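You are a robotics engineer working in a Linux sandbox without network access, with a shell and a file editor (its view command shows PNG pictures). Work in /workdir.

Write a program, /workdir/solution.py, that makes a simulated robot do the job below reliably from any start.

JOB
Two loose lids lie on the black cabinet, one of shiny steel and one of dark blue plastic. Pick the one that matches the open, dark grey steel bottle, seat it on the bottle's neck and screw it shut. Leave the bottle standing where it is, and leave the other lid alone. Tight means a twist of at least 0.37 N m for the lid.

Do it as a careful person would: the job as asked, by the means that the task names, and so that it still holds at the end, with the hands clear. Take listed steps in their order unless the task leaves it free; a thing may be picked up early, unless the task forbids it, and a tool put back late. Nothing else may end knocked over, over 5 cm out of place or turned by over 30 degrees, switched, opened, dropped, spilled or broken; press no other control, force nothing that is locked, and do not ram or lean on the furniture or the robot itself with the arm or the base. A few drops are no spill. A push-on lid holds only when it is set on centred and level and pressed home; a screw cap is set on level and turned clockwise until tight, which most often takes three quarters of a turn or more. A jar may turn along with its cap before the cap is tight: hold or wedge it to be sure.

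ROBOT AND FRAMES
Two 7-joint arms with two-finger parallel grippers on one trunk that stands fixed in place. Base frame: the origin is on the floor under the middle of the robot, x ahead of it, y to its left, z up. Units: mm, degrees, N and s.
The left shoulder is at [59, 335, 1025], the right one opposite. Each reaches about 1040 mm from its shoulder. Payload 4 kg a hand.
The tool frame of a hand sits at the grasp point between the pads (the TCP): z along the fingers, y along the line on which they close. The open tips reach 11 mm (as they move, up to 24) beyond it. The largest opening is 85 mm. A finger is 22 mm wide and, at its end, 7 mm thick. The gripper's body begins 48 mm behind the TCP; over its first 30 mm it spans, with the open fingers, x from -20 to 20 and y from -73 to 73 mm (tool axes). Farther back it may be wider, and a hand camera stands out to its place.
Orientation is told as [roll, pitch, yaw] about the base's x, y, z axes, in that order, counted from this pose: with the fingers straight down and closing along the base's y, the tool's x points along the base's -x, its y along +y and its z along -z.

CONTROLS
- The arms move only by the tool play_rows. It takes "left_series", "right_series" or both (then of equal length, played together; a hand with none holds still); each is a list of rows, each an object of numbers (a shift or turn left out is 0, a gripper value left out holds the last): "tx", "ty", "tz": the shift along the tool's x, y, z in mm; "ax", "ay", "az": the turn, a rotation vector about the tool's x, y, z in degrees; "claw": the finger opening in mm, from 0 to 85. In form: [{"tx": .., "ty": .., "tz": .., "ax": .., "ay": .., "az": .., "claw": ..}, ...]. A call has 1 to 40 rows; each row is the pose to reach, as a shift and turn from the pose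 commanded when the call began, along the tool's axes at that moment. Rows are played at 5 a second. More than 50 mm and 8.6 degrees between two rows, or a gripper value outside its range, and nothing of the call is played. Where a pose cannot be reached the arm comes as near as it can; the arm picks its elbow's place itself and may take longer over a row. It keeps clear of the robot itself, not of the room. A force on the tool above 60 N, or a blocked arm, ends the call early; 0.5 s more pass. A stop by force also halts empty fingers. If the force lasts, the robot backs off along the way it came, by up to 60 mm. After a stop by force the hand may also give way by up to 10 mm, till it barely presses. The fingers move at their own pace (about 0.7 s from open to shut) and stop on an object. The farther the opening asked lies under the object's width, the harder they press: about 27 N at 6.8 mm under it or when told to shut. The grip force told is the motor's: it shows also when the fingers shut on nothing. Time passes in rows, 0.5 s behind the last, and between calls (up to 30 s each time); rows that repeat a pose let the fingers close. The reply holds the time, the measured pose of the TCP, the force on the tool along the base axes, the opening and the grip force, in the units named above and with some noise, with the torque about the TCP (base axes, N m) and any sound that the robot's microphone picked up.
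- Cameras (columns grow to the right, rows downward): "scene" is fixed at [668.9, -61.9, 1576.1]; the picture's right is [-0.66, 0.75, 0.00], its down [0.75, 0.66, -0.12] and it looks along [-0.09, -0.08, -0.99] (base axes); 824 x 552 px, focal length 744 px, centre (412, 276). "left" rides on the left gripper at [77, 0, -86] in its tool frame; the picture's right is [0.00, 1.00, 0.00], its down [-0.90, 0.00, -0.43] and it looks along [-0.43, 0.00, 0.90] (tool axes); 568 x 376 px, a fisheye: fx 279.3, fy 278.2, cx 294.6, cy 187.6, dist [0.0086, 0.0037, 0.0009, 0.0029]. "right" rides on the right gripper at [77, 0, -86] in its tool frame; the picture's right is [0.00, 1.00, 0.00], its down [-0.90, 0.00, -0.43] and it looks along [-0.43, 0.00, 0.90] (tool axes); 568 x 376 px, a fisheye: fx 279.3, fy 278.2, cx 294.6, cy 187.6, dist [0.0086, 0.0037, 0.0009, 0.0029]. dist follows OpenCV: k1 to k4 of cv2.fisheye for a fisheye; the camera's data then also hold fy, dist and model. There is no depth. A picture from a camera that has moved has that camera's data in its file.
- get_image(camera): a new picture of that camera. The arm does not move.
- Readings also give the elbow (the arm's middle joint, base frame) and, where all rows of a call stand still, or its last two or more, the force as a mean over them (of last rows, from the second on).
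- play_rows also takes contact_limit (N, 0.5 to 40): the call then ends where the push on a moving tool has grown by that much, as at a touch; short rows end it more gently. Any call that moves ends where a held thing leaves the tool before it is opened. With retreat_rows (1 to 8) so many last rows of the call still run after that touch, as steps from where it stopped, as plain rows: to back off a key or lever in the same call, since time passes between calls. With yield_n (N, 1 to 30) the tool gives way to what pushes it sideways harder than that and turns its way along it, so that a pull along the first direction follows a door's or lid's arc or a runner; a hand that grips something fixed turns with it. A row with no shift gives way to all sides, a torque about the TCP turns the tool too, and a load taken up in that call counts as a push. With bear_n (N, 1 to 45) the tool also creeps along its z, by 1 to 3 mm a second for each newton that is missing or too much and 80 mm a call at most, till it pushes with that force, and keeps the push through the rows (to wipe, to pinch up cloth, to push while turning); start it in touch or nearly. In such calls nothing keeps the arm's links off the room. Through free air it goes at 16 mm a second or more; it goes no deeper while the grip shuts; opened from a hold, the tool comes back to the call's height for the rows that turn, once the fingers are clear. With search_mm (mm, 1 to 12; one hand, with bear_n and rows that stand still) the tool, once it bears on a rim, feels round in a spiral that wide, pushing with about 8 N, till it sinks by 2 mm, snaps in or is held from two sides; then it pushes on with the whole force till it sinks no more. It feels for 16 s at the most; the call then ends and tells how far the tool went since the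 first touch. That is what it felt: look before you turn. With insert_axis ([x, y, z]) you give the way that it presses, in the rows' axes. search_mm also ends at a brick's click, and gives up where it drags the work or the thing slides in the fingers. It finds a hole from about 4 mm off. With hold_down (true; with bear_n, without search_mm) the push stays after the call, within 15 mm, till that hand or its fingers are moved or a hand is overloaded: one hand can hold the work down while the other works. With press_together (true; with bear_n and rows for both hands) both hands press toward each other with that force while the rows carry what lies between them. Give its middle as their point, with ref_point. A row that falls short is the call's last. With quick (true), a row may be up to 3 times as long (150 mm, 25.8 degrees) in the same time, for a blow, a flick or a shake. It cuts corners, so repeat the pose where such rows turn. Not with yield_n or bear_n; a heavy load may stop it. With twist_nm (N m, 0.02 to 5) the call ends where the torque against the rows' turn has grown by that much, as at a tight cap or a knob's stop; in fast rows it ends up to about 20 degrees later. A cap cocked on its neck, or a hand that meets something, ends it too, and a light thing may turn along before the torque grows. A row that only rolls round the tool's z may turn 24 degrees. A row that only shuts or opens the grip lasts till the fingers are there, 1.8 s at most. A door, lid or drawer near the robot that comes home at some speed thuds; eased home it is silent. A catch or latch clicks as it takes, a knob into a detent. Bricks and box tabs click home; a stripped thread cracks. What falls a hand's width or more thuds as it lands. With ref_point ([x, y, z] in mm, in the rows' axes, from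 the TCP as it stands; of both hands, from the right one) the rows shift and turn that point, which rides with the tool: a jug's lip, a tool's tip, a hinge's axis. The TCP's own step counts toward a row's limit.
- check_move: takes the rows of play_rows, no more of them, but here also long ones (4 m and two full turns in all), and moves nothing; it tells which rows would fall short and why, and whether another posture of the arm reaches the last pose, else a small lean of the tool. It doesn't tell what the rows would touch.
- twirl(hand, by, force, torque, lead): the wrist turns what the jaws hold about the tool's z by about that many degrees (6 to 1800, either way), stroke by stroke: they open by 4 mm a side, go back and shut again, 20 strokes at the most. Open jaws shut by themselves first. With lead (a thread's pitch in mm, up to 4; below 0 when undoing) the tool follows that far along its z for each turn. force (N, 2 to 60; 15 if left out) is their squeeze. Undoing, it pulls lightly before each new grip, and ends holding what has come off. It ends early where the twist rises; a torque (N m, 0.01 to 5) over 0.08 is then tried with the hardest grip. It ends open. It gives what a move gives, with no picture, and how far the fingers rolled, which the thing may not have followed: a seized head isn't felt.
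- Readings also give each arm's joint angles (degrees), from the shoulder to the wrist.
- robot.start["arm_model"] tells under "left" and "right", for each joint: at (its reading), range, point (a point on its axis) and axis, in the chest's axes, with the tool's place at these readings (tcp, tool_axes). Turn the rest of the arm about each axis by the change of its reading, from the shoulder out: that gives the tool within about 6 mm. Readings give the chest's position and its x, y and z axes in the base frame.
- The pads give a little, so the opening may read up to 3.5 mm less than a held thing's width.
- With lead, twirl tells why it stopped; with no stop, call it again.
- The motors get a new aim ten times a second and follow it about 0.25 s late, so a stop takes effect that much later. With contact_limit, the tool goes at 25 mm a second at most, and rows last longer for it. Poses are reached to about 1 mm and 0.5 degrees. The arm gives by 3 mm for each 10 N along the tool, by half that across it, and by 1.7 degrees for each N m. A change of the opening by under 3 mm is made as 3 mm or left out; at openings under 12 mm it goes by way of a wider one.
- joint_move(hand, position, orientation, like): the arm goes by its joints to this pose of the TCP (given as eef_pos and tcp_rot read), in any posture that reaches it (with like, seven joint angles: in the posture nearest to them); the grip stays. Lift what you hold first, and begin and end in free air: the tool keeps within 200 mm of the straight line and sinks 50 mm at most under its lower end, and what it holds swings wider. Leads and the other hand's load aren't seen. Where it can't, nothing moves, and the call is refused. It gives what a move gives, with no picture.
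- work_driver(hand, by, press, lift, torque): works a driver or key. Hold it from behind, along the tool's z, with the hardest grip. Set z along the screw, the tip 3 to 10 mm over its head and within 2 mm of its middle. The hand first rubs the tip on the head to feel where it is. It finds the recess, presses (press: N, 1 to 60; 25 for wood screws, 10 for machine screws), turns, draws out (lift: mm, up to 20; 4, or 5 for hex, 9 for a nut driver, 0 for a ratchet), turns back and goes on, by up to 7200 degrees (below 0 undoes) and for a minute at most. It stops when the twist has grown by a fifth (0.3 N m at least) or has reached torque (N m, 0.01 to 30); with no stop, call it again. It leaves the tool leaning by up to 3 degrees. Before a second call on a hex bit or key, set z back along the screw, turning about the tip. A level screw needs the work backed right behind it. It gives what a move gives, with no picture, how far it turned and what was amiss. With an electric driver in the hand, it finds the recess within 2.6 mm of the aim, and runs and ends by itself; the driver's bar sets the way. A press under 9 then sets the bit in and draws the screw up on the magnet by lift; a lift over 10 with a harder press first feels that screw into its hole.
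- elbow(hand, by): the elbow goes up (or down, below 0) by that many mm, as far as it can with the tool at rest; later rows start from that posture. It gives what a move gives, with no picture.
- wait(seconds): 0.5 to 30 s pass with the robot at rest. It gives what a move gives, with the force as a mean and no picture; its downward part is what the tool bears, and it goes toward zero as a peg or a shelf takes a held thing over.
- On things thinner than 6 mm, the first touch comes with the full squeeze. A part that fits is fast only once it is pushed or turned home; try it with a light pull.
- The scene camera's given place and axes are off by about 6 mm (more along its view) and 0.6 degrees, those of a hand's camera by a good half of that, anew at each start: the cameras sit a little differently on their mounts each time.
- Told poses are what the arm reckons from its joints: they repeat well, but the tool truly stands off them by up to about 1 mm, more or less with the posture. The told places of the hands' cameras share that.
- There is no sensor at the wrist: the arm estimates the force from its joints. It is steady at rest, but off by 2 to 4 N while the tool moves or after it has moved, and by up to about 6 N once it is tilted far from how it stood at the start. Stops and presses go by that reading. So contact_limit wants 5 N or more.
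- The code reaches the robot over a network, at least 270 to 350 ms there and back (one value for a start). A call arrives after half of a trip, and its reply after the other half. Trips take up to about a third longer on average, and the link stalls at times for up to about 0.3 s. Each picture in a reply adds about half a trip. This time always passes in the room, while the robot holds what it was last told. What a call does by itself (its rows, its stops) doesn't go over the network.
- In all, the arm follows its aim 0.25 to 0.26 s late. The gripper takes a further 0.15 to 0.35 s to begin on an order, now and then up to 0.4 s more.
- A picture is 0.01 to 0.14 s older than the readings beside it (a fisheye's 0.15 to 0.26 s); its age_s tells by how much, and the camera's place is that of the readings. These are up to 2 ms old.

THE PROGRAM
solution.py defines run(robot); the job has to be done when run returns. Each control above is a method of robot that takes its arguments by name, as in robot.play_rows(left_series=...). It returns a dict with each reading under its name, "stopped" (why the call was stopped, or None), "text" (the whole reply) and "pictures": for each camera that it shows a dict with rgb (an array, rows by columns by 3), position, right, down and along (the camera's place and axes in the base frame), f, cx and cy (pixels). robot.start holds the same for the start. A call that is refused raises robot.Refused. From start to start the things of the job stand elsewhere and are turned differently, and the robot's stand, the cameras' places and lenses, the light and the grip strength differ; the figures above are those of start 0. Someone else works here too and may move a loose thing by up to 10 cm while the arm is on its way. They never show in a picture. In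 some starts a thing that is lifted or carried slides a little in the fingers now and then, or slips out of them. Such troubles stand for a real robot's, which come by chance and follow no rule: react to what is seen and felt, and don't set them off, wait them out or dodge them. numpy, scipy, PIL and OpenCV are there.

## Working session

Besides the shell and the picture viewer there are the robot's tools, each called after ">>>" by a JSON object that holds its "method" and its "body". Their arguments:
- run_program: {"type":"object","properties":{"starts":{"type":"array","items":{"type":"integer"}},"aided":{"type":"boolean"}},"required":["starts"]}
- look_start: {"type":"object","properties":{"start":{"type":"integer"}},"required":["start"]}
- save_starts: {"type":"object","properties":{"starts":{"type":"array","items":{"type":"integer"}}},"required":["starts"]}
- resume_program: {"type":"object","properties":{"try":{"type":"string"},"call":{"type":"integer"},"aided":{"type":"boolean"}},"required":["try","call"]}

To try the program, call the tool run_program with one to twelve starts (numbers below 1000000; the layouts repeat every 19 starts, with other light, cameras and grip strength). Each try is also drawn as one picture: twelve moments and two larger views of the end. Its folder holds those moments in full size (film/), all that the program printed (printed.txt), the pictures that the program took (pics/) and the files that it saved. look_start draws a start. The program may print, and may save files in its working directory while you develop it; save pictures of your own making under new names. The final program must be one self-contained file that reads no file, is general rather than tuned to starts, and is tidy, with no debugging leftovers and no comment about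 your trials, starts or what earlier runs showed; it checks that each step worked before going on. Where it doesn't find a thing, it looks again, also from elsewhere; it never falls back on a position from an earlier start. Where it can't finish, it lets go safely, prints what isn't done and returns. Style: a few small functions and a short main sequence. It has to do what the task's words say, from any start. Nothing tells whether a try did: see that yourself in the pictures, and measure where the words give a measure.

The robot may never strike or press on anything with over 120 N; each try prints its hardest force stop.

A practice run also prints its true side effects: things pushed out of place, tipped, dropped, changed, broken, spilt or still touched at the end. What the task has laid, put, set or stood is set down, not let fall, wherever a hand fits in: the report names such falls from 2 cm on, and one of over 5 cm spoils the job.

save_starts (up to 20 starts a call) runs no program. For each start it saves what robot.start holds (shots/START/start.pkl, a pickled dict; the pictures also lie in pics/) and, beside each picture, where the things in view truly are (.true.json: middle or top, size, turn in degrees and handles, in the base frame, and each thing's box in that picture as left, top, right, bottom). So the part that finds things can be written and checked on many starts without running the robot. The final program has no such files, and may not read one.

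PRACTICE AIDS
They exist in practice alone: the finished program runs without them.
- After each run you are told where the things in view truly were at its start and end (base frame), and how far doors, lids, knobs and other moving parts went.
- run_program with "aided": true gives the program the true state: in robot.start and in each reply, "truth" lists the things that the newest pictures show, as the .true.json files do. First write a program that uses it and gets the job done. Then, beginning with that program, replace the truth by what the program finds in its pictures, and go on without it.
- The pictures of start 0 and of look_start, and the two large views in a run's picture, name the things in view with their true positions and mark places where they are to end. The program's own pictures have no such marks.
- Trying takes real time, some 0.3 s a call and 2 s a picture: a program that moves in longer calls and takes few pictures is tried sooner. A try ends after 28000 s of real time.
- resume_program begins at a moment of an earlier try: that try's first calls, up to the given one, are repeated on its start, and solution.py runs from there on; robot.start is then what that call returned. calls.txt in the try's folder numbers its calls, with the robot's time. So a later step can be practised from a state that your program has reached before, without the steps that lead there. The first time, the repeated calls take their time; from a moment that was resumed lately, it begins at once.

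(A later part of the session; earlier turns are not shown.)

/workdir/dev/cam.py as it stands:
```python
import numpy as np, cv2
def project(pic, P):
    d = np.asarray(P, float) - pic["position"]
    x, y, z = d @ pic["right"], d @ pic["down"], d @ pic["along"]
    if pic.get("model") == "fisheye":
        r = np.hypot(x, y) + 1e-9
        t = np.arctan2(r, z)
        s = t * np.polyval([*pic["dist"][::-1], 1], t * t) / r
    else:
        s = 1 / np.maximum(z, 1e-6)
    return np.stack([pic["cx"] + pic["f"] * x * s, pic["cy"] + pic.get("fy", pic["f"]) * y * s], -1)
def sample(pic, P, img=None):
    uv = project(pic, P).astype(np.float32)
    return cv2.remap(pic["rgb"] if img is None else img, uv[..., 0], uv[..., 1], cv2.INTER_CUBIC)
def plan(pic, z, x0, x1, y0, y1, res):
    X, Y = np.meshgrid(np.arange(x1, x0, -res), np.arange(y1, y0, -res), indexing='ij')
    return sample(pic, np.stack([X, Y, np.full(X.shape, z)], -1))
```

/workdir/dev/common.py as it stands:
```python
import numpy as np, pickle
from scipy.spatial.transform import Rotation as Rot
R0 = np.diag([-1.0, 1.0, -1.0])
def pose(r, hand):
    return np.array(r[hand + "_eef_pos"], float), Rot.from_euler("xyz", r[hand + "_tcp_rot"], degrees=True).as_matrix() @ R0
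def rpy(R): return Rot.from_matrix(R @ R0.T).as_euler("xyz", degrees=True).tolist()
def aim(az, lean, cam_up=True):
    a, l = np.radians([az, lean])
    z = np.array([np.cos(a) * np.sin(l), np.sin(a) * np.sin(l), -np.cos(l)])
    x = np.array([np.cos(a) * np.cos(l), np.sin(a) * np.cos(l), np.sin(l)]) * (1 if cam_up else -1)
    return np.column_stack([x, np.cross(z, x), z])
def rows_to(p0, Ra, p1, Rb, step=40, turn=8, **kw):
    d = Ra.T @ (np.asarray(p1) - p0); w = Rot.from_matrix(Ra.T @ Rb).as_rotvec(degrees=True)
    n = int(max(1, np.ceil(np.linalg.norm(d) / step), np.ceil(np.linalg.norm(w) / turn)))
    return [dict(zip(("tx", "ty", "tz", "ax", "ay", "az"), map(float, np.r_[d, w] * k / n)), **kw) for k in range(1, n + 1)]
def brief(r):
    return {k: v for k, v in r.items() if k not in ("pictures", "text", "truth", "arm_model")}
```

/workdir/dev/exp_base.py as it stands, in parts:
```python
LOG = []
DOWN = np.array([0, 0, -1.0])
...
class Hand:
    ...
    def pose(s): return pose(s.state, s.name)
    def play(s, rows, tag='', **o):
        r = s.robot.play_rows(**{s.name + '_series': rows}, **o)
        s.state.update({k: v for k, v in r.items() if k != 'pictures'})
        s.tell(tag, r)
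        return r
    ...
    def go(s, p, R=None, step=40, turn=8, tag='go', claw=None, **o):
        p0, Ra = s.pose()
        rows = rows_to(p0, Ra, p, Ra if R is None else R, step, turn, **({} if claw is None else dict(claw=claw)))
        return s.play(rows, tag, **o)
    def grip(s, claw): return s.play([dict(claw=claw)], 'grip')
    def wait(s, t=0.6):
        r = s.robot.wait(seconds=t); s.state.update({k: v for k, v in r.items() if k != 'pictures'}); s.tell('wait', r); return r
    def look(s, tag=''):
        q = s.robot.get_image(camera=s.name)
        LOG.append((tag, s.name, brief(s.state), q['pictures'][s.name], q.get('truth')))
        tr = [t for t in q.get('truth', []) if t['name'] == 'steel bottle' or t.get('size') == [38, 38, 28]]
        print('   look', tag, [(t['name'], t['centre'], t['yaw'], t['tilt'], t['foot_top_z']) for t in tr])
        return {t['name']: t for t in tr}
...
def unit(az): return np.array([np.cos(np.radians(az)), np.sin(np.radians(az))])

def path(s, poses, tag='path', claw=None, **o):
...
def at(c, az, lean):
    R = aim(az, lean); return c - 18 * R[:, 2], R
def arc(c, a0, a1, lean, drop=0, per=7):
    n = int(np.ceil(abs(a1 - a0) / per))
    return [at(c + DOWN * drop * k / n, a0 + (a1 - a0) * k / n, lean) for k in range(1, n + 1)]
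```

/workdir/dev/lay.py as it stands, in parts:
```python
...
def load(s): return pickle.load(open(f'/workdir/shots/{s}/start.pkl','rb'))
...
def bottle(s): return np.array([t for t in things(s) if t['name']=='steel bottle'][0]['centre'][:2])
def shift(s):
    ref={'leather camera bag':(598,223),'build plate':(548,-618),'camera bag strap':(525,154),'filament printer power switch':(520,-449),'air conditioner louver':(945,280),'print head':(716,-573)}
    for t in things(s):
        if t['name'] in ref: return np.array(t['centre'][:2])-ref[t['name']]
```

>>> {"method": "resume_program", "body": {"try": "003_start0", "call": 39, "aided": true}}

```text
start 0: the program ran to its end; ended at 116 s after 31 calls; force stops 0; side effects: flask is still touched; picture: runs/005_start0/film.png
truly, at the start (base frame, mm): steel bottle middle [731.0, -56.0, 701.0], turned -174.0 degrees; leather camera bag flap middle [598.0, 223.0, 784.0], turned to 41.8 degrees (shut 0.0, open 120.0); filament printer power switch middle [520.0, -449.0, 741.0], turned to -0.0 degrees (shut 0.0, open 36.0); filament printer home button middle [498.0, -483.0, 737.0], slid to -0.0 (shut 0.0, open 2.0); leather camera bag middle [598.0, 223.0, 655.0], turned -43.0 degrees; lid middle [792.0, 170.0, 741.0], turned -45.0 degrees; filament printer load button middle [476.0, -505.0, 737.0], slid to -0.0 (shut 0.0, open 2.0); camera bag strap middle [525.0, 154.0, 604.0]; filament printer unload button middle [454.0, -527.0, 737.0], slid to -0.0 (shut 0.0, open 2.0); print head middle [716.0, -573.0, 990.0], slid to 0.0 (shut 0.0, open 240.0); printer second feed tube middle [636.0, -615.0, 1096.0]; filament printer file button middle [432.0, -549.0, 737.0], slid to -0.0 (shut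 0.0, open 2.0); printer feed tube middle [646.0, -619.0, 1125.0]; air conditioner louver middle [945.0, 280.0, 1055.0], slid to 0.0 (shut 0.0, open 30.0); filament printer print button middle [410.0, -571.0, 737.0], slid to -0.0 (shut 0.0, open 2.0)
truly, at the end (base frame, mm): steel bottle middle [731.0, -56.0, 701.0], turned -171.0 degrees; lid middle [731.0, -56.0, 813.0], turned 64.0 degrees; lid middle [788.0, -131.0, 586.0], turned -45.0 degrees; grease tub middle [898.0, -77.0, 605.0], turned -45.0 degrees; lid middle [792.0, 170.0, 741.0], turned -45.0 degrees; small glass jar middle [921.0, 56.0, 634.0], turned -45.0 degrees; rubbing alcohol bottle middle [792.0, 170.0, 663.0], turned -45.0 degrees; spray bottle middle [842.0, -283.0, 712.0], turned 155.0 degrees; small glass jar middle [965.0, 11.0, 634.0], turned -45.0 degrees; spray bottle trigger middle [869.0, -296.0, 800.0], turned to -0.0 degrees (shut 0.0, open 20.0); wall hook middle [966.0, -148.0, 587.0], turned -45.0 degrees; small glass jar middle [1008.0, -31.0, 634.0], turned -45.0 degrees; leather camera bag flap middle [598.0, 223.0, 784.0], turned to 41.8 degrees (shut 0.0, open 120.0); leather camera bag middle [598.0, 223.0, 655.0], turned -43.0 degrees; camera bag strap middle [525.0, 154.0, 604.0]; lint roller middle [1047.0, -99.0, 683.0], turned -45.0 degrees
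truly, parts that move: leather camera bag flap turns from 0 (shut) to 120 (open) degrees: 41.8 at the start, 41.8 to 41.8 on the way, 41.8 at the end; filament printer power switch turns from 0 (shut) to 36 (open) degrees: -0 at the start, -0 to -0 on the way, -0 at the end; filament printer home button slides from 0 (shut) to 2 (open) mm: -0 at the start, -0 to -0 on the way, -0 at the end; filament printer load button slides from 0 (shut) to 2 (open) mm: -0 at the start, -0 to -0 on the way, -0 at the end; filament printer unload button slides from 0 (shut) to 2 (open) mm: -0 at the start, -0 to -0 on the way, -0 at the end; print head slides from 0 (shut) to 240 (open) mm: 0 at the start, 0 to 0 on the way, 0 at the end; filament printer file button slides from 0 (shut) to 2 (open) mm: -0 at the start, -0 to -0 on the way, -0 at the end; air conditioner louver slides from 0 (shut) to 30 (open) mm: 0 at the start, 0 to 0 on the way, 0 at the end
 45, 30] | F[1.1, 2.0, 2.3] T[-0.18, 0.12, -0.47] 
  96.4 r turn     p[725.8, -55.2, 831.2] r[0.2, 21.7, 172.0] F[-0.4, -1.3, 0.7] T[0.05, 0.55, 0.29] g36.8 q[33, 56, 12, 62, 4, 45, -38] | F[0.3, 0.2, 3.5] T[-0.14, 0.1, -0.25] 
   look turned [('steel bottle', [732.0, -56.0, 702.0], -173.0, 0, [580.0, 824.0]), ('lid', [733.0, -57.0, 814.0], 147.0, 0, [799.0, 828.0])]
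  98.3 r grip     p[726.1, -54.9, 831.6] r[-0.2, 22.1, 172.0] F[1.2, -0.3, -1.0] T[0.2, 0.23, 0.18] g50.0 q[33, 55, 12, 63, 4, 44, -38] | F[-0.7, 1.2, 3.4] T[-0.23, 0.02, -0.24] 
 100.9 r back     p[728.4, -61.9, 831.1] r[0.1, 21.9, -128.1] F[1.3, 2.3, 0.7] T[-0.31, 0.36, 0.34] g50.0 q[7, 57, -23, 62, 10, 44, 30] | F[-0.8, 1.3, 2.3] T[-0.19, 0.08, -0.24] 
 102.8 r grip     p[728.1, -61.7, 831.5] r[-0.1, 22.0, -128.2] F[-0.2, 3.1, 0.7] T[-0.15, 0.29, 0.4] g37.1 q[6, 57, -23, 62, 9, 44, 30] | F[1.3, 0.6, 2.7] T[-0.17, 0.02, -0.2] 
 105.4 r turn     p[725.6, -55.4, 830.9] r[0.2, 21.8, 172.2] F[0.1, -0.6, 1.4] T[0.08, 0.58, 0.2] g37.1 q[33, 55, 12, 63, 4, 45, -38] | F[1.4, 0.4, 4.9] T[-0.18, 0.15, -0.36] 
   look turned [('steel bottle', [732.0, -56.0, 702.0], -172.0, 0, [580.0, 823.0]), ('lid', [733.0, -57.0, 813.0], 88.0, 0, [799.0, 827.0])]
 107.3 r grip     p[726.3, -54.6, 831.0] r[0.0, 22.2, 172.1] F[1.3, -0.2, 1.7] T[0.28, 0.47, 0.25] g50.4 q[33, 55, 12, 63, 4, 44, -38] | F[-0.3, 1.2, 4.8] T[-0.27, 0.12, -0.21] 
 110.0 r back     p[729.1, -61.8, 831.2] r[0.0, 21.8, -127.9] F[1.4, 1.0, 1.4] T[-0.01, 0.44, 0.19] g50.4 q[7, 58, -23, 62, 9, 45, 30] | F[-0.5, 1.8, 4.9] T[-0.22, 0.24, -0.22] 
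 112.0 r grip     p[728.4, -61.2, 831.5] r[-0.3, 21.8, -127.9] F[0.1, 1.6, 1.3] T[0.14, 0.52, 0.29] g37.4 q[6, 58, -23, 62, 9, 45, 30] | F[1.3, 0.7, 4.0] T[-0.25, 0.19, -0.3] 
 113.9 r turn     p[726.2, -59.2, 831.5] r[-0.3, 21.7, -152.2] F[0.2, 1.8, 1.0] T[0.15, 0.55, -0.07] g37.4 q[16, 53, -9, 68, 7, 38, 3] | F[2.1, 0.8, 3.2] T[-0.25, -0.1, -0.35] ['stopped in row 5 (right hand): the torque grew by the amount asked; the commanded pose is now the measured one']
   look turned [('steel bottle', [732.0, -56.0, 702.0], -171.0, 0, [580.0, 823.0]), ('lid', [732.0, -57.0, 813.0], 64.0, 0, [799.0, 827.0])]
 115.8 r grip     p[726.3, -59.2, 831.7] r[-0.3, 21.7, -151.6] F[1.5, 1.9, 1.4] T[0.0, 0.39, 0.12] g50.8 q[16, 53, -10, 68, 7, 38, 3] | F[0.2, 0.2, 3.6] T[-0.35, 0.08, -0.31] 
   look end [('steel bottle', [731.0, -56.0, 702.0], -171.0, 0, [580.0, 823.0]), ('lid', [731.0, -56.0, 813.0], 64.0, 0, [799.0, 827.0])]
```

```bash
cd /workdir; d=$(ls -d runs/* | tail -1); echo $d; cat $d/printed.txt | cut -c1-330 | sed 's/, /,/g'
```

```text
runs/005_start0
  58.5 r wait     p[723.6,-58.7,851.4] r[0.3,39.9,-157.6] F[2.9,0.7,1.0] T[0.0,0.53,0.36] g37.1 q[22,46,-1,91,14,4,-13] | F[-1.6,1.3,1.8] T[-0.1,0.04,-0.2] 
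  68.4 r search   p[726.6,-58.1,830.0] r[-0.2,39.5,-158.0] F[1.0,0.9,2.2] T[0.17,0.48,0.23] g37.1 q[21,48,-1,90,13,2,-13] | F[-0.5,0.1,3.9] T[-0.08,0.0,-0.21] ['the right tool went since the first touch: [2.2,-0.2,-21.3]','stopped in row 5 (right hand): it sank and bears again,or is held from two sides; the
   look searched [('steel bottle',[732.0,-56.0,702.0],-173.0,0,[580.0,823.0]),('lid',[733.0,-56.0,816.0],-32.0,0,[801.0,830.0])]
  70.3 r grip     p[726.5,-58.1,830.0] r[-0.1,39.5,-158.0] F[1.0,0.4,1.5] T[0.16,0.46,0.19] g50.0 q[22,48,-1,90,13,2,-13] | F[-1.0,0.8,3.1] T[-0.11,-0.03,-0.2] 
  71.8 r path     p[726.5,-58.5,841.6] r[-0.1,22.0,-157.9] F[1.0,0.5,-1.2] T[0.23,0.17,0.12] g50.0 q[19,52,-7,68,8,38,-5] | F[-0.9,0.8,2.6] T[-0.08,0.01,-0.21] 
  73.7 r path     p[728.6,-61.0,832.8] r[0.1,22.1,-127.8] F[1.8,0.1,1.8] T[0.14,0.26,0.22] g50.0 q[6,58,-24,62,11,44,30] | F[-1.2,0.8,2.3] T[-0.11,0.1,-0.19] 
  75.6 r grip     p[728.1,-61.2,833.3] r[0.1,22.1,-127.8] F[1.7,-0.4,1.3] T[0.31,0.31,0.28] g37.1 q[6,57,-24,62,10,44,30] | F[-0.1,0.6,2.1] T[-0.15,0.17,-0.26] 
  78.2 r turn     p[725.7,-55.1,832.1] r[0.4,22.0,172.0] F[0.3,-0.6,0.3] T[0.18,0.44,0.37] g37.1 q[33,55,11,63,5,45,-39] | F[-0.9,0.3,2.0] T[-0.15,-0.19,-0.25] 
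   look turned [('steel bottle',[732.0,-56.0,702.0],-173.0,1,[580.0,824.0]),('lid',[733.0,-57.0,815.0],-93.0,1,[801.0,829.0])]
  80.1 r grip     p[726.2,-55.0,832.6] r[0.0,22.1,172.0] F[1.2,1.2,0.5] T[0.17,0.34,0.32] g50.4 q[33,55,11,63,5,44,-39] | F[-0.6,0.6,2.6] T[-0.16,0.0,-0.04] 
  82.8 r back     p[728.5,-61.6,832.4] r[-0.2,22.1,-128.2] F[0.6,0.8,0.4] T[0.08,0.02,0.25] g50.4 q[6,58,-24,62,10,45,30] | F[-1.0,1.1,2.5] T[-0.08,0.09,-0.05] 
  84.9 r grip     p[728.4,-61.2,832.7] r[-0.2,22.0,-128.1] F[1.4,0.4,0.6] T[0.15,0.32,0.34] g37.4 q[6,58,-24,62,10,45,30] | F[0.0,0.7,2.2] T[-0.32,0.04,-0.04] 
  87.5 r turn     p[725.6,-55.4,831.5] r[0.3,21.7,172.1] F[1.6,-0.4,1.3] T[-0.17,0.5,0.02] g37.4 q[33,55,11,62,5,45,-38] | F[0.2,1.0,2.0] T[-0.13,0.01,-0.4] 
   look turned [('steel bottle',[732.0,-56.0,702.0],-173.0,0,[580.0,824.0]),('lid',[733.0,-57.0,814.0],-153.0,1,[800.0,829.0])]
  89.3 r grip     p[726.2,-55.1,832.0] r[-0.1,22.0,172.0] F[2.8,-0.1,1.7] T[0.28,0.5,0.04] g50.4 q[33,55,11,63,5,44,-38] | F[-0.3,2.2,2.5] T[-0.24,-0.04,-0.45] 
  92.0 r back     p[728.4,-61.4,831.7] r[0.1,21.8,-128.1] F[1.9,2.2,0.5] T[-0.17,0.48,0.4] g50.4 q[7,58,-23,62,10,45,30] | F[-0.7,2.7,2.5] T[-0.21,0.05,-0.44] 
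  93.8 r grip     p[728.3,-61.2,832.2] r[0.0,21.9,-128.2] F[1.4,2.4,0.8] T[-0.02,0.53,0.41] g36.8 q[6,58,-23,62,10,45,30] | F[1.1,2.0,2.3] T[-0.18,0.12,-0.47] 
  96.4 r turn     p[725.8,-55.2,831.2] r[0.2,21.7,172.0] F[-0.4,-1.3,0.7] T[0.05,0.55,0.29] g36.8 q[33,56,12,62,4,45,-38] | F[0.3,0.2,3.5] T[-0.14,0.1,-0.25] 
   look turned [('steel bottle',[732.0,-56.0,702.0],-173.0,0,[580.0,824.0]),('lid',[733.0,-57.0,814.0],147.0,0,[799.0,828.0])]
  98.3 r grip     p[726.1,-54.9,831.6] r[-0.2,22.1,172.0] F[1.2,-0.3,-1.0] T[0.2,0.23,0.18] g50.0 q[33,55,12,63,4,44,-38] | F[-0.7,1.2,3.4] T[-0.23,0.02,-0.24] 
 100.9 r back     p[728.4,-61.9,831.1] r[0.1,21.9,-128.1] F[1.3,2.3,0.7] T[-0.31,0.36,0.34] g50.0 q[7,57,-23,62,10,44,30] | F[-0.8,1.3,2.3] T[-0.19,0.08,-0.24] 
 102.8 r grip     p[728.1,-61.7,831.5] r[-0.1,22.0,-128.2] F[-0.2,3.1,0.7] T[-0.15,0.29,0.4] g37.1 q[6,57,-23,62,9,44,30] | F[1.3,0.6,2.7] T[-0.17,0.02,-0.2] 
 105.4 r turn     p[725.6,-55.4,830.9] r[0.2,21.8,172.2] F[0.1,-0.6,1.4] T[0.08,0.58,0.2] g37.1 q[33,55,12,63,4,45,-38] | F[1.4,0.4,4.9] T[-0.18,0.15,-0.36] 
   look turned [('steel bottle',[732.0,-56.0,702.0],-172.0,0,[580.0,823.0]),('lid',[733.0,-57.0,813.0],88.0,0,[799.0,827.0])]
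 107.3 r grip     p[726.3,-54.6,831.0] r[0.0,22.2,172.1] F[1.3,-0.2,1.7] T[0.28,0.47,0.25] g50.4 q[33,55,12,63,4,44,-38] | F[-0.3,1.2,4.8] T[-0.27,0.12,-0.21] 
 110.0 r back     p[729.1,-61.8,831.2] r[0.0,21.8,-127.9] F[1.4,1.0,1.4] T[-0.01,0.44,0.19] g50.4 q[7,58,-23,62,9,45,30] | F[-0.5,1.8,4.9] T[-0.22,0.24,-0.22] 
 112.0 r grip     p[728.4,-61.2,831.5] r[-0.3,21.8,-127.9] F[0.1,1.6,1.3] T[0.14,0.52,0.29] g37.4 q[6,58,-23,62,9,45,30] | F[1.3,0.7,4.0] T[-0.25,0.19,-0.3] 
 113.9 r turn     p[726.2,-59.2,831.5] r[-0.3,21.7,-152.2] F[0.2,1.8,1.0] T[0.15,0.55,-0.07] g37.4 q[16,53,-9,68,7,38,3] | F[2.1,0.8,3.2] T[-0.25,-0.1,-0.35] ['stopped in row 5 (right hand): the torque grew by the amount asked; the commanded pose is now the measured one']
   look turned [('steel bottle',[732.0,-56.0,702.0],-171.0,0,[580.0,823.0]),('lid',[732.0,-57.0,813.0],64.0,0,[799.0,827.0])]
 115.8 r grip     p[726.3,-59.2,831.7] r[-0.3,21.7,-151.6] F[1.5,1.9,1.4] T[0.0,0.39,0.12] g50.8 q[16,53,-10,68,7,38,3] | F[0.2,0.2,3.6] T[-0.35,0.08,-0.31] 
   look end [('steel bottle',[731.0,-56.0,702.0],-171.0,0,[580.0,823.0]),('lid',[731.0,-56.0,813.0],64.0,0,[799.0,827.0])]
```

```bash
cd /workdir; tail -4 runs/005_start0/calls.txt; cat dev/common.py dev/exp_base.py > solution.py; cat >> solution.py <<'EOF'
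def run(robot):
    try: main(robot)
    finally: pickle.dump(LOG, open('log.pkl', 'wb'))
def main(robot):
    st = {}
    S, H = Hand(robot, 'right', st), Hand(robot, 'left', st)
    S.wait()
    c = np.array([732.0, -56.2, 813.5]); lean = 22
    a = 50
    path(S, arc(c, 28, a, lean), 'back')
    S.grip(0); S.wait()
    for k in range(14):
        r = path(S, arc(c, a, a - 3, lean, 0, 1.5) + [at(c, a - 3, lean)], 'step'); a -= 3
        S.look()
    S.grip(50); S.look('end')
EOF
```

```text
67 113.9 s play_rows
68 114.2 s get_image
69 115.8 s play_rows
70 116.2 s get_image
```

>>> {"method": "resume_program", "body": {"try": "005_start0", "call": 70, "aided": true}}

```text
start 0: the program ran to its end; ended at 152 s after 34 calls; force stops 0; side effects: flask is still touched; picture: runs/006_start0/film.png
truly, at the start (base frame, mm): steel bottle middle [731.0, -56.0, 701.0], turned -174.0 degrees; leather camera bag flap middle [598.0, 223.0, 784.0], turned to 41.8 degrees (shut 0.0, open 120.0); filament printer power switch middle [520.0, -449.0, 741.0], turned to -0.0 degrees (shut 0.0, open 36.0); filament printer home button middle [498.0, -483.0, 737.0], slid to -0.0 (shut 0.0, open 2.0); leather camera bag middle [598.0, 223.0, 655.0], turned -43.0 degrees; lid middle [792.0, 170.0, 741.0], turned -45.0 degrees; filament printer load button middle [476.0, -505.0, 737.0], slid to -0.0 (shut 0.0, open 2.0); camera bag strap middle [525.0, 154.0, 604.0]; filament printer unload button middle [454.0, -527.0, 737.0], slid to -0.0 (shut 0.0, open 2.0); print head middle [716.0, -573.0, 990.0], slid to 0.0 (shut 0.0, open 240.0); printer second feed tube middle [636.0, -615.0, 1096.0]; filament printer file button middle [432.0, -549.0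, 737.0], slid to -0.0 (shut 0.0, open 2.0); printer feed tube middle [646.0, -619.0, 1125.0]; air conditioner louver middle [945.0, 280.0, 1055.0], slid to 0.0 (shut 0.0, open 30.0); filament printer print button middle [410.0, -571.0, 737.0], slid to -0.0 (shut 0.0, open 2.0)
truly, at the end (base frame, mm): steel bottle middle [731.0, -53.0, 702.0], turned 170.0 degrees; lid middle [730.0, -54.0, 813.0], turned 40.0 degrees; lid middle [788.0, -131.0, 586.0], turned -45.0 degrees; grease tub middle [898.0, -77.0, 605.0], turned -45.0 degrees; lid middle [792.0, 170.0, 741.0], turned -45.0 degrees; small glass jar middle [921.0, 56.0, 634.0], turned -45.0 degrees; rubbing alcohol bottle middle [792.0, 170.0, 663.0], turned -45.0 degrees; spray bottle middle [842.0, -283.0, 712.0], turned 155.0 degrees; small glass jar middle [965.0, 11.0, 634.0], turned -45.0 degrees; spray bottle trigger middle [869.0, -296.0, 800.0], turned to -0.0 degrees (shut 0.0, open 20.0); wall hook middle [966.0, -148.0, 587.0], turned -45.0 degrees; small glass jar middle [1008.0, -31.0, 634.0], turned -45.0 degrees; leather camera bag flap middle [598.0, 223.0, 784.0], turned to 41.8 degrees (shut 0.0, open 120.0); leather camera bag middle [598.0, 223.0, 655.0], turned -43.0 degrees; camera bag strap middle [525.0, 154.0, 604.0]; lint roller middle [1047.0, -99.0, 683.0], turned -45.0 degrees
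truly, parts that move: leather camera bag flap turns from 0 (shut) to 120 (open) degrees: 41.8 at the start, 41.8 to 41.8 on the way, 41.8 at the end; filament printer power switch turns from 0 (shut) to 36 (open) degrees: -0 at the start, -0 to -0 on the way, -0 at the end; filament printer home button slides from 0 (shut) to 2 (open) mm: -0 at the start, -0 to -0 on the way, -0 at the end; filament printer load button slides from 0 (shut) to 2 (open) mm: -0 at the start, -0 to -0 on the way, -0 at the end; filament printer unload button slides from 0 (shut) to 2 (open) mm: -0 at the start, -0 to -0 on the way, -0 at the end; print head slides from 0 (shut) to 240 (open) mm: 0 at the start, 0 to 0 on the way, 0 at the end; filament printer file button slides from 0 (shut) to 2 (open) mm: -0 at the start, -0 to -0 on the way, -0 at the end; air conditioner louver slides from 0 (shut) to 30 (open) mm: 0 at the start, 0 to 0 on the way, 0 at the end
137.3 r step     p[725.0, -59.4, 830.4] r[0.2, 22.1, -152.6] F[-1.4, 0.9, 1.1] T[-0.14, 0.64, 0.92] g37.1 q[17, 53, -8, 69, 7, 37, 2] | F[3.8, -0.8, 3.9] T[-0.32, 0.04, -0.78] 
   look  [('steel bottle', [732.0, -56.0, 702.0], -175.0, 1, [580.0, 824.0]), ('lid', [732.0, -57.0, 813.0], 56.0, 1, [798.0, 827.0])]
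 139.8 r step     p[725.4, -58.9, 830.7] r[0.1, 21.8, -156.0] F[-2.1, 1.8, 0.7] T[-0.25, 0.51, 0.7] g37.1 q[19, 53, -6, 68, 7, 37, -2] | F[3.7, 1.3, 5.2] T[-0.2, 0.13, -0.97] 
   look  [('steel bottle', [732.0, -54.0, 702.0], -177.0, 1, [580.0, 824.0]), ('lid', [733.0, -56.0, 813.0], 53.0, 1, [798.0, 827.0])]
 141.9 r step     p[724.7, -58.2, 830.7] r[0.2, 21.9, -158.6] F[-1.2, 0.9, 0.9] T[0.11, 0.52, 0.85] g37.1 q[20, 53, -4, 68, 7, 37, -5] | F[5.2, 0.0, 5.7] T[-0.18, 0.19, -1.01] 
   look  [('steel bottle', [732.0, -54.0, 702.0], -180.0, 1, [580.0, 824.0]), ('lid', [732.0, -56.0, 813.0], 51.0, 1, [798.0, 827.0])]
 143.8 r step     p[724.2, -58.1, 830.7] r[0.2, 22.1, -162.0] F[-1.8, 0.9, 1.5] T[0.17, 0.56, 0.79] g37.1 q[22, 52, -2, 69, 6, 37, -10] | F[5.8, -0.3, 5.9] T[-0.2, 0.08, -0.89] 
   look  [('steel bottle', [732.0, -54.0, 702.0], 177.0, 1, [580.0, 824.0]), ('lid', [732.0, -56.0, 813.0], 47.0, 1, [798.0, 827.0])]
 145.7 r step     p[723.8, -57.3, 830.5] r[0.3, 22.0, -165.0] F[-1.0, 2.0, 2.4] T[-0.04, 0.85, 0.6] g37.1 q[24, 53, 0, 68, 6, 37, -13] | F[5.7, -0.4, 5.5] T[-0.32, -0.06, -0.54] 
   look  [('steel bottle', [733.0, -54.0, 702.0], 174.0, 1, [580.0, 824.0]), ('lid', [732.0, -56.0, 813.0], 44.0, 1, [798.0, 827.0])]
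 147.5 r step     p[724.1, -57.1, 830.6] r[0.2, 21.9, -168.3] F[-3.0, 1.7, 2.2] T[0.05, 0.4, 0.51] g37.1 q[25, 53, 2, 68, 6, 38, -17] | F[6.2, -0.1, 6.6] T[-0.17, -0.05, -0.63] 
   look  [('steel bottle', [733.0, -54.0, 702.0], 171.0, 1, [580.0, 824.0]), ('lid', [732.0, -56.0, 813.0], 41.0, 1, [798.0, 827.0])]
 149.4 r step     p[724.1, -56.6, 830.7] r[0.2, 22.0, -170.5] F[-3.1, 0.4, 1.1] T[-0.01, 0.34, 0.94] g37.1 q[26, 53, 3, 68, 6, 38, -19] | F[5.0, 0.3, 6.9] T[-0.15, -0.1, -0.71] 
   look  [('steel bottle', [733.0, -54.0, 702.0], 169.0, 1, [580.0, 824.0]), ('lid', [732.0, -56.0, 813.0], 39.0, 1, [798.0, 827.0])]
 151.3 r grip     p[725.6, -57.0, 829.7] r[-0.1, 22.4, -172.2] F[1.7, 1.0, 1.9] T[-0.13, 0.33, 0.29] g50.4 q[27, 53, 4, 68, 5, 38, -21] | F[0.9, 2.3, 8.3] T[-0.12, -0.07, -0.27] 
   look end [('steel bottle', [731.0, -53.0, 702.0], 170.0, 1, [580.0, 824.0]), ('lid', [730.0, -54.0, 813.0], 40.0, 1, [799.0, 827.0])]
```

```bash
cd /workdir; d=$(ls -d runs/* | tail -1); echo $d; cat $d/printed.txt | cut -c1-330 | sed 's/, /,/g; s/q\[[^]]*\]//'
```

```text
runs/006_start0
 117.7 r wait     p[726.2,-58.9,831.2] r[-0.3,21.7,-151.6] F[1.5,1.8,1.4] T[0.0,0.4,0.11] g50.8  | F[0.0,0.3,3.7] T[-0.31,0.15,-0.34] 
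 119.5 r back     p[728.8,-62.3,830.0] r[0.1,22.2,-129.8] F[2.1,0.5,1.7] T[0.0,0.53,0.21] g50.4  | F[-0.2,0.4,3.7] T[-0.26,0.12,-0.25] 
 121.1 r grip     p[727.5,-61.1,830.7] r[-0.2,22.3,-129.8] F[0.9,1.5,2.0] T[0.1,0.61,0.4] g37.4  | F[2.3,-0.6,2.9] T[-0.1,0.03,-0.31] 
 122.5 r wait     p[727.6,-61.1,830.7] r[-0.2,22.3,-129.8] F[0.9,1.4,2.0] T[0.11,0.62,0.4] g37.4  | F[2.3,-0.7,2.8] T[-0.1,0.01,-0.3] 
 123.9 r step     p[726.8,-60.8,830.7] r[-0.1,22.3,-131.8] F[1.0,0.1,2.3] T[0.12,0.64,1.02] g37.4  | F[2.7,-0.4,3.9] T[-0.04,0.09,-0.74] 
   look  [('steel bottle',[732.0,-56.0,702.0],-172.0,0,[580.0,823.0]),('lid',[732.0,-56.0,813.0],62.0,0,[799.0,827.0])]
 125.8 r step     p[726.6,-60.7,830.7] r[-0.1,22.1,-135.1] F[-0.7,0.7,2.1] T[0.08,0.52,0.76] g37.4  | F[3.2,-1.1,4.1] T[0.05,0.19,-0.64] 
   look  [('steel bottle',[732.0,-56.0,702.0],-172.0,0,[580.0,823.0]),('lid',[732.0,-56.0,813.0],63.0,0,[799.0,827.0])]
 127.7 r step     p[726.6,-60.7,830.7] r[-0.3,21.9,-138.2] F[-0.7,1.3,1.7] T[0.02,0.51,0.71] g37.1  | F[3.3,-1.1,3.4] T[-0.09,0.21,-0.61] 
   look  [('steel bottle',[732.0,-56.0,702.0],-172.0,0,[580.0,823.0]),('lid',[733.0,-56.0,813.0],63.0,0,[799.0,827.0])]
 129.5 r step     p[726.4,-59.9,830.6] r[-0.1,21.9,-141.1] F[-1.7,2.1,1.6] T[0.01,0.5,0.65] g37.1  | F[3.0,-0.3,4.2] T[-0.24,0.33,-0.6] 
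   look  [('steel bottle',[732.0,-56.0,702.0],-172.0,0,[580.0,823.0]),('lid',[733.0,-56.0,813.0],63.0,0,[799.0,827.0])]
 131.5 r step     p[726.5,-59.8,830.6] r[-0.2,21.7,-144.0] F[-1.6,1.5,0.9] T[0.07,0.41,0.96] g36.8  | F[3.6,-0.6,4.3] T[-0.15,0.32,-0.79] 
   look  [('steel bottle',[732.0,-56.0,702.0],-173.0,0,[580.0,824.0]),('lid',[733.0,-56.0,813.0],62.0,0,[799.0,827.0])]
 133.4 r step     p[725.6,-59.6,830.4] r[0.1,22.0,-146.9] F[-1.6,0.6,1.4] T[0.16,0.49,0.86] g36.8  | F[3.2,-0.3,4.2] T[-0.38,0.1,-0.8] 
   look  [('steel bottle',[732.0,-56.0,702.0],-173.0,0,[580.0,823.0]),('lid',[733.0,-56.0,813.0],60.0,0,[799.0,827.0])]
 135.3 r step     p[725.6,-59.2,830.4] r[0.2,21.9,-149.6] F[-0.9,0.9,1.7] T[0.15,0.67,0.82] g36.8  | F[3.4,-0.2,3.8] T[-0.44,0.11,-0.73] 
   look  [('steel bottle',[732.0,-56.0,702.0],-173.0,0,[580.0,823.0]),('lid',[733.0,-56.0,813.0],58.0,0,[798.0,827.0])]
 137.3 r step     p[725.0,-59.4,830.4] r[0.2,22.1,-152.6] F[-1.4,0.9,1.1] T[-0.14,0.64,0.92] g37.1  | F[3.8,-0.8,3.9] T[-0.32,0.04,-0.78] 
   look  [('steel bottle',[732.0,-56.0,702.0],-175.0,1,[580.0,824.0]),('lid',[732.0,-57.0,813.0],56.0,1,[798.0,827.0])]
 139.8 r step     p[725.4,-58.9,830.7] r[0.1,21.8,-156.0] F[-2.1,1.8,0.7] T[-0.25,0.51,0.7] g37.1  | F[3.7,1.3,5.2] T[-0.2,0.13,-0.97] 
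   look  [('steel bottle',[732.0,-54.0,702.0],-177.0,1,[580.0,824.0]),('lid',[733.0,-56.0,813.0],53.0,1,[798.0,827.0])]
 141.9 r step     p[724.7,-58.2,830.7] r[0.2,21.9,-158.6] F[-1.2,0.9,0.9] T[0.11,0.52,0.85] g37.1  | F[5.2,0.0,5.7] T[-0.18,0.19,-1.01] 
   look  [('steel bottle',[732.0,-54.0,702.0],-180.0,1,[580.0,824.0]),('lid',[732.0,-56.0,813.0],51.0,1,[798.0,827.0])]
 143.8 r step     p[724.2,-58.1,830.7] r[0.2,22.1,-162.0] F[-1.8,0.9,1.5] T[0.17,0.56,0.79] g37.1  | F[5.8,-0.3,5.9] T[-0.2,0.08,-0.89] 
   look  [('steel bottle',[732.0,-54.0,702.0],177.0,1,[580.0,824.0]),('lid',[732.0,-56.0,813.0],47.0,1,[798.0,827.0])]
 145.7 r step     p[723.8,-57.3,830.5] r[0.3,22.0,-165.0] F[-1.0,2.0,2.4] T[-0.04,0.85,0.6] g37.1  | F[5.7,-0.4,5.5] T[-0.32,-0.06,-0.54] 
   look  [('steel bottle',[733.0,-54.0,702.0],174.0,1,[580.0,824.0]),('lid',[732.0,-56.0,813.0],44.0,1,[798.0,827.0])]
 147.5 r step     p[724.1,-57.1,830.6] r[0.2,21.9,-168.3] F[-3.0,1.7,2.2] T[0.05,0.4,0.51] g37.1  | F[6.2,-0.1,6.6] T[-0.17,-0.05,-0.63] 
   look  [('steel bottle',[733.0,-54.0,702.0],171.0,1,[580.0,824.0]),('lid',[732.0,-56.0,813.0],41.0,1,[798.0,827.0])]
 149.4 r step     p[724.1,-56.6,830.7] r[0.2,22.0,-170.5] F[-3.1,0.4,1.1] T[-0.01,0.34,0.94] g37.1  | F[5.0,0.3,6.9] T[-0.15,-0.1,-0.71] 
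   look  [('steel bottle',[733.0,-54.0,702.0],169.0,1,[580.0,824.0]),('lid',[732.0,-56.0,813.0],39.0,1,[798.0,827.0])]
 151.3 r grip     p[725.6,-57.0,829.7] r[-0.1,22.4,-172.2] F[1.7,1.0,1.9] T[-0.13,0.33,0.29] g50.4  | F[0.9,2.3,8.3] T[-0.12,-0.07,-0.27] 
   look end [('steel bottle',[731.0,-53.0,702.0],170.0,1,[580.0,824.0]),('lid',[730.0,-54.0,813.0],40.0,1,[799.0,827.0])]
```

```bash
cd /workdir; cat > dev/det.py <<'EOF'
import sys; sys.path.insert(0,'/workdir/dev')
from cam import *
from scipy import ndimage
def shade(pic, points):
    """Log brightness of the picture at these points of the base frame; NaN outside the picture."""
    uv = project(pic, points).astype(np.float32)
    grey = np.log(pic["rgb"].min(2).astype(np.float32) + 15)
    return cv2.remap(grey, uv[..., 0], uv[..., 1], cv2.INTER_LINEAR, borderValue=np.nan)
def spots(pic, z, bright, dark, centre=(720, -20), span=320, n=4, q=25):
    g = np.arange(-span, span + 1.0)
    X, Y = np.meshgrid(centre[0] + g, centre[1] + g, indexing="ij")
    plan = shade(pic, np.dstack([X, Y, np.full_like(X, z)]))
    def at(r, a): return np.roll(plan, (-round(r * np.cos(a)), -round(r * np.sin(a))), (0, 1))
    A = np.linspace(0, 2 * np.pi, 20, endpoint=False)
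    con = np.nan_to_num([bright(lambda r: at(r, a)) - dark(lambda r: at(r, a)) for a in A], nan=-1)
    score = cv2.GaussianBlur(np.sort(con, 0)[1:8].mean(0), (0, 0), 1.0)
    pk = np.argwhere(score == ndimage.maximum_filter(score, 31))
    pk = sorted(pk, key=lambda i: -score[tuple(i)])[:n]
    return [(round(float(score[tuple(i)]), 2), int(X[tuple(i)]), int(Y[tuple(i)])) for i in pk]
mn, mx = np.minimum.reduce, np.maximum.reduce
def lids(pic, **k): return spots(pic, 608, lambda s: mn([s(0), s(8), s(15)]), lambda s: mx([s(23), s(26)]), **k)
def necks(pic, **k): return spots(pic, 823, lambda s: mx([s(14), s(15), s(16)]), lambda s: mx([s(0), s(5), s(10)]), **k)
if __name__=='__main__':
    from lay import *
    import time
    for s in range(19):
        d=load(s); t=time.time()
        print(s, shift(s), bottle(s), 'N', necks(d['pictures']['scene'],n=3), 'L', lids(d['pictures']['scene'],n=3), round(time.time()-t,1))
EOF
python3 dev/det.py | sed 's/, /,/g'
```

```text
0 [0. 0.] [731. -56.] N [(1.26,728,-55),(0.13,892,-129),(0.12,484,222)] L [(0.96,629,-1),(0.17,781,-130),(0.05,660,-84)] 0.8
1 [0. 0.] [ 760. -177.] N [(1.06,759,-177),(0.19,427,51),(0.17,620,263)] L [(0.89,649,14),(0.14,798,236),(0.06,803,-116)] 0.6
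2 [0. 0.] [772.   5.] N [(0.91,778,3),(0.14,825,174),(0.13,466,95)] L [(0.84,636,-51),(0.17,792,-175),(0.06,796,155)] 0.7
3 [0. 0.] [791.  17.] N [(1.21,793,16),(0.16,937,-119),(0.15,878,154)] L [(0.9,640,2),(0.2,795,186),(0.17,795,-124)] 0.5
4 [0. 0.] [832.  24.] N [(0.89,826,31),(0.19,444,106),(0.13,857,131)] L [(0.93,664,44),(0.18,792,199),(0.1,820,-80)] 0.7
5 [0. 0.] [ 796. -175.] N [(0.97,783,-176),(0.22,500,290),(0.15,854,-90)] L [(0.83,658,33),(0.78,1024,-102),(0.21,783,221)] 0.5
6 [ 0. 71.] [814.  89.] N [(0.85,810,103),(0.24,664,203),(0.18,884,222)] L [(0.86,634,25),(0.07,793,-101),(0.07,913,284)] 0.6
7 [0. 0.] [746. -30.] N [(1.3,748,-28),(0.17,942,-112),(0.15,438,111)] L [(0.94,662,27),(0.19,793,189),(0.15,819,-100)] 0.5
8 [0. 0.] [709. -51.] N [(1.13,703,-53),(0.15,496,253),(0.1,423,67)] L [(0.95,620,-11),(0.21,775,-137),(0.05,726,-136)] 0.6
9 [35. 36.] [668. -49.] N [(1.16,670,-50),(0.1,470,-110),(0.09,739,150)] L [(0.89,688,48),(0.25,853,259),(0.06,642,24)] 0.7
10 [0. 0.] [796. -60.] N [(1.26,801,-64),(0.1,768,70),(0.09,682,-323)] L [(0.87,644,-63),(0.38,800,217),(0.05,672,-98)] 0.5
11 [35. 36.] [777. 130.] N [(1.39,762,126),(0.18,920,145),(0.17,869,188)] L [(0.9,653,-21),(0.18,830,219),(0.12,1024,143)] 0.3
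12 [-36.  35.] [651.  91.] N [(1.39,654,88),(0.11,871,-58),(0.09,526,30)] L [(0.88,561,-11),(0.11,668,90),(0.08,641,-44)] 0.5
13 [0. 0.] [689. -92.] N [(1.25,689,-92),(0.19,510,290),(0.14,673,115)] L [(0.96,631,-6),(0.28,798,215),(0.05,736,-134)] 0.6
14 [0. 0.] [802.  -4.] N [(1.07,816,-3),(0.21,490,71),(0.21,884,115)] L [(0.68,656,-62),(0.19,800,206),(0.18,831,-340)] 0.5
15 [35. 36.] [ 792. -169.] N [(1.38,781,-161),(0.14,898,-46),(0.12,690,146)] L [(0.72,674,59),(0.23,827,-71),(0.17,822,269)] 0.5
16 [35. 36.] [779.  19.] N [(1.06,792,30),(0.12,726,136),(0.09,461,-38)] L [(0.77,688,47),(0.29,839,-80),(0.21,875,-274)] 0.5
17 [-36.  36.] [ 674. -109.] N [(1.19,670,-106),(0.16,833,143),(0.15,865,-296)] L [(0.95,599,-18),(0.17,767,242),(0.09,840,284)] 0.4
18 [0. 0.] [733. -68.] N [(1.25,738,-63),(0.1,446,88),(0.08,834,152)] L [(0.97,672,35),(0.17,827,-89),(0.14,815,207)] 0.5
```

```bash
cd /workdir; sed -n 20,26p runs/003_start0/calls.txt; cat dev/common.py dev/exp_base.py > solution.py; cat >> solution.py <<'EOF'
def run(robot):
    try: main(robot)
    finally: pickle.dump(LOG, open('log.pkl', 'wb'))
def main(robot):
    st = {}
    S, H = Hand(robot, 'right', st), Hand(robot, 'left', st)
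    S.wait()
    b = np.array([731.3, -56]); ha = -28; az = 22
    R = aim(ha, 62, False); c = np.r_[b, 706]
    H.go([*(b - 150 * unit(ha)), 900], R)
    H.go(c - 90 * R[:, 2], R)
    H.go(c, R, step=15); H.wait(); H.grip(0); S.look('held')
    S.go([*(b - 6 * unit(az)), 858], aim(az, 40), step=15)
    p, R = S.pose()
    ax = (R.T @ DOWN).tolist()
    S.play([{}] * 5, 'search', bear_n=8, search_mm=4, insert_axis=ax); T = S.look('searched')
    S.cmd = S.pose()
    S.grip(50)
    c = np.array([731.5, -56, 816.0]); lean = 22
    path(S, [at(c - DOWN * 10, 22, lean)]); 
    a0, a1 = 52, -8
    path(S, arc(c, 22, a0, lean))
    for k in range(7):
        S.grip(0)
        if k < 4:
            r = path(S, arc(c, a0, a1, lean, 0.5), 'turn'); S.look('turned'); c = c + DOWN * 0.6
        else:
            for a in np.arange(a0, a1, -15):
                path(S, arc(c, a, a - 15, lean, 0, 3), 'step'); S.look()
        S.grip(50)
        path(S, arc(c, a1, a0, lean), 'back')
    H.grip(85); S.look('end')
EOF
```

```text
20 29.9 s play_rows
21 31.3 s wait
22 31.6 s get_image
23 36.5 s play_rows
24 38.1 s play_rows
25 39.6 s wait
26 40.0 s get_image
```

>>> {"method": "resume_program", "body": {"try": "003_start0", "call": 23, "aided": true}}

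```text
start 0: the program ran to its end; ended at 160 s after 68 calls; force stops 0; side effects: none; picture: runs/007_start0/film.png
truly, at the start (base frame, mm): steel bottle middle [731.0, -56.0, 701.0], turned -174.0 degrees; leather camera bag flap middle [598.0, 223.0, 784.0], turned to 41.8 degrees (shut 0.0, open 120.0); filament printer power switch middle [520.0, -449.0, 741.0], turned to -0.0 degrees (shut 0.0, open 36.0); filament printer home button middle [498.0, -483.0, 737.0], slid to -0.0 (shut 0.0, open 2.0); leather camera bag middle [598.0, 223.0, 655.0], turned -43.0 degrees; lid middle [792.0, 170.0, 741.0], turned -45.0 degrees; filament printer load button middle [476.0, -505.0, 737.0], slid to -0.0 (shut 0.0, open 2.0); camera bag strap middle [525.0, 154.0, 604.0]; filament printer unload button middle [454.0, -527.0, 737.0], slid to -0.0 (shut 0.0, open 2.0); print head middle [716.0, -573.0, 990.0], slid to 0.0 (shut 0.0, open 240.0); printer second feed tube middle [636.0, -615.0, 1096.0]; filament printer file button middle [432.0, -549.0, 737.0], slid to -0.0 (shut 0.0, open 2.0); printer feed tube middle [646.0, -619.0, 1125.0]; air conditioner louver middle [945.0, 280.0, 1055.0], slid to 0.0 (shut 0.0, open 30.0); filament printer print button middle [410.0, -571.0, 737.0], slid to -0.0 (shut 0.0, open 2.0)
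truly, at the end (base frame, mm): steel bottle middle [732.0, -56.0, 701.0], turned -174.0 degrees; lid middle [732.0, -56.0, 812.0], turned 57.0 degrees; lid middle [788.0, -131.0, 586.0], turned -45.0 degrees; grease tub middle [898.0, -77.0, 605.0], turned -45.0 degrees; small glass jar middle [921.0, 56.0, 634.0], turned -45.0 degrees; lid middle [792.0, 170.0, 741.0], turned -45.0 degrees; rubbing alcohol bottle middle [792.0, 170.0, 663.0], turned -45.0 degrees; spray bottle middle [842.0, -283.0, 712.0], turned 155.0 degrees; small glass jar middle [965.0, 11.0, 634.0], turned -45.0 degrees; wall hook middle [966.0, -148.0, 587.0], turned -45.0 degrees; spray bottle trigger middle [869.0, -296.0, 800.0], turned to -0.0 degrees (shut 0.0, open 20.0); small glass jar middle [1008.0, -31.0, 634.0], turned -45.0 degrees; leather camera bag middle [598.0, 223.0, 655.0], turned -43.0 degrees; camera bag strap middle [525.0, 154.0, 604.0]; leather camera bag flap middle [598.0, 223.0, 784.0], turned to 41.8 degrees (shut 0.0, open 120.0); lint roller middle [1047.0, -99.0, 683.0], turned -45.0 degrees
truly, parts that move: leather camera bag flap turns from 0 (shut) to 120 (open) degrees: 41.8 at the start, 41.8 to 41.8 on the way, 41.8 at the end; filament printer power switch turns from 0 (shut) to 36 (open) degrees: -0 at the start, -0 to -0 on the way, -0 at the end; filament printer home button slides from 0 (shut) to 2 (open) mm: -0 at the start, -0 to -0 on the way, -0 at the end; filament printer load button slides from 0 (shut) to 2 (open) mm: -0 at the start, -0 to -0 on the way, -0 at the end; filament printer unload button slides from 0 (shut) to 2 (open) mm: -0 at the start, -0 to -0 on the way, -0 at the end; print head slides from 0 (shut) to 240 (open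) mm: 0 at the start, 0 to 0 on the way, 0 at the end; filament printer file button slides from 0 (shut) to 2 (open) mm: -0 at the start, -0 to -0 on the way, -0 at the end; air conditioner louver slides from 0 (shut) to 30 (open) mm: 0 at the start, 0 to 0 on the way, 0 at the end
-57.0, 813.0], 57.0, 0, [798.0, 827.0])]
 139.7 r grip     p[724.3, -56.4, 823.7] r[0.6, 21.6, 172.2] F[0.5, 0.8, -0.3] T[0.04, 0.25, 0.11] g50.4 q[33, 56, 12, 63, 4, 44, -38] | F[1.0, 1.6, 2.8] T[-0.14, 0.39, -0.45] 
 142.3 r back     p[726.9, -63.3, 823.5] r[0.0, 21.2, -128.4] F[1.1, 1.2, 1.3] T[-0.1, 0.32, 0.26] g50.4 q[7, 58, -22, 62, 10, 44, 30] | F[1.1, 1.6, 2.2] T[0.0, 0.4, -0.51] 
 144.4 r grip     p[726.9, -62.9, 824.0] r[-0.1, 21.3, -128.1] F[0.3, 2.3, 0.9] T[-0.05, 0.36, 0.2] g37.1 q[7, 58, -23, 62, 10, 45, 30] | F[1.8, 0.6, 2.2] T[-0.09, 0.23, -0.33] 
 146.2 r step     p[726.1, -61.0, 823.8] r[-0.2, 21.6, -142.3] F[4.5, 3.0, 0.6] T[0.19, 0.56, 0.77] g37.1 q[12, 55, -15, 66, 8, 39, 14] | F[-2.4, -1.0, 1.9] T[-0.07, -0.14, -0.68] 
   look  [('steel bottle', [731.0, -58.0, 702.0], -175.0, 0, [580.0, 824.0]), ('lid', [730.0, -59.0, 813.0], 56.0, 0, [799.0, 827.0])]
 148.7 r step     p[724.4, -59.5, 823.9] r[0.1, 21.6, -156.9] F[1.4, 0.0, 0.3] T[0.36, 0.67, 1.06] g37.1 q[19, 53, -6, 69, 7, 37, -3] | F[-0.3, 0.8, 0.5] T[-0.35, 0.0, -0.98] 
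   look  [('steel bottle', [732.0, -57.0, 702.0], -175.0, 0, [580.0, 823.0]), ('lid', [732.0, -57.0, 813.0], 56.0, 0, [799.0, 827.0])]
 151.1 r step     p[725.2, -57.6, 824.3] r[0.3, 21.5, -172.5] F[3.1, 1.8, 1.0] T[0.29, 0.47, 0.77] g36.8 q[27, 54, 4, 67, 5, 39, -21] | F[-2.2, 0.2, 2.4] T[-0.23, 0.08, -0.77] 
   look  [('steel bottle', [731.0, -57.0, 702.0], -175.0, 0, [580.0, 823.0]), ('lid', [730.0, -57.0, 813.0], 56.0, 0, [798.0, 827.0])]
 153.3 r step     p[724.4, -56.1, 824.1] r[0.3, 21.6, 172.5] F[0.5, 2.3, 1.1] T[0.18, 0.38, 0.52] g37.4 q[33, 56, 12, 63, 4, 44, -38] | F[-0.2, -1.6, 1.8] T[-0.13, 0.05, -0.54] 
   look  [('steel bottle', [732.0, -57.0, 702.0], -175.0, 0, [580.0, 823.0]), ('lid', [732.0, -57.0, 813.0], 56.0, 0, [799.0, 827.0])]
 155.2 r grip     p[724.4, -56.4, 824.0] r[0.4, 21.6, 172.0] F[1.2, 1.2, 0.1] T[-0.12, 0.16, -0.03] g50.4 q[33, 56, 12, 63, 4, 44, -38] | F[-0.3, 0.9, 1.7] T[-0.25, -0.13, -0.19] 
 157.9 r back     p[726.9, -62.9, 823.3] r[-0.1, 21.5, -128.3] F[1.4, 0.2, -0.7] T[0.23, 0.32, 0.36] g50.4 q[7, 58, -22, 62, 9, 44, 30] | F[-0.5, 1.4, 1.0] T[-0.18, -0.08, -0.22] 
 159.3 l grip     p[731.0, -56.1, 706.4] r[0.6, -61.7, -28.6] F[-0.6, 0.8, 1.1] T[-0.17, -0.13, -0.28] g85.0 q[54, 79, 39, 90, 6, -44, 135] | F[1.2, 0.5, -1.0] T[0.2, 0.32, 0.34] 
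   look end [('steel bottle', [732.0, -56.0, 701.0], -174.0, 0, [580.0, 823.0]), ('lid', [732.0, -56.0, 812.0], 57.0, 0, [798.0, 826.0])]
```

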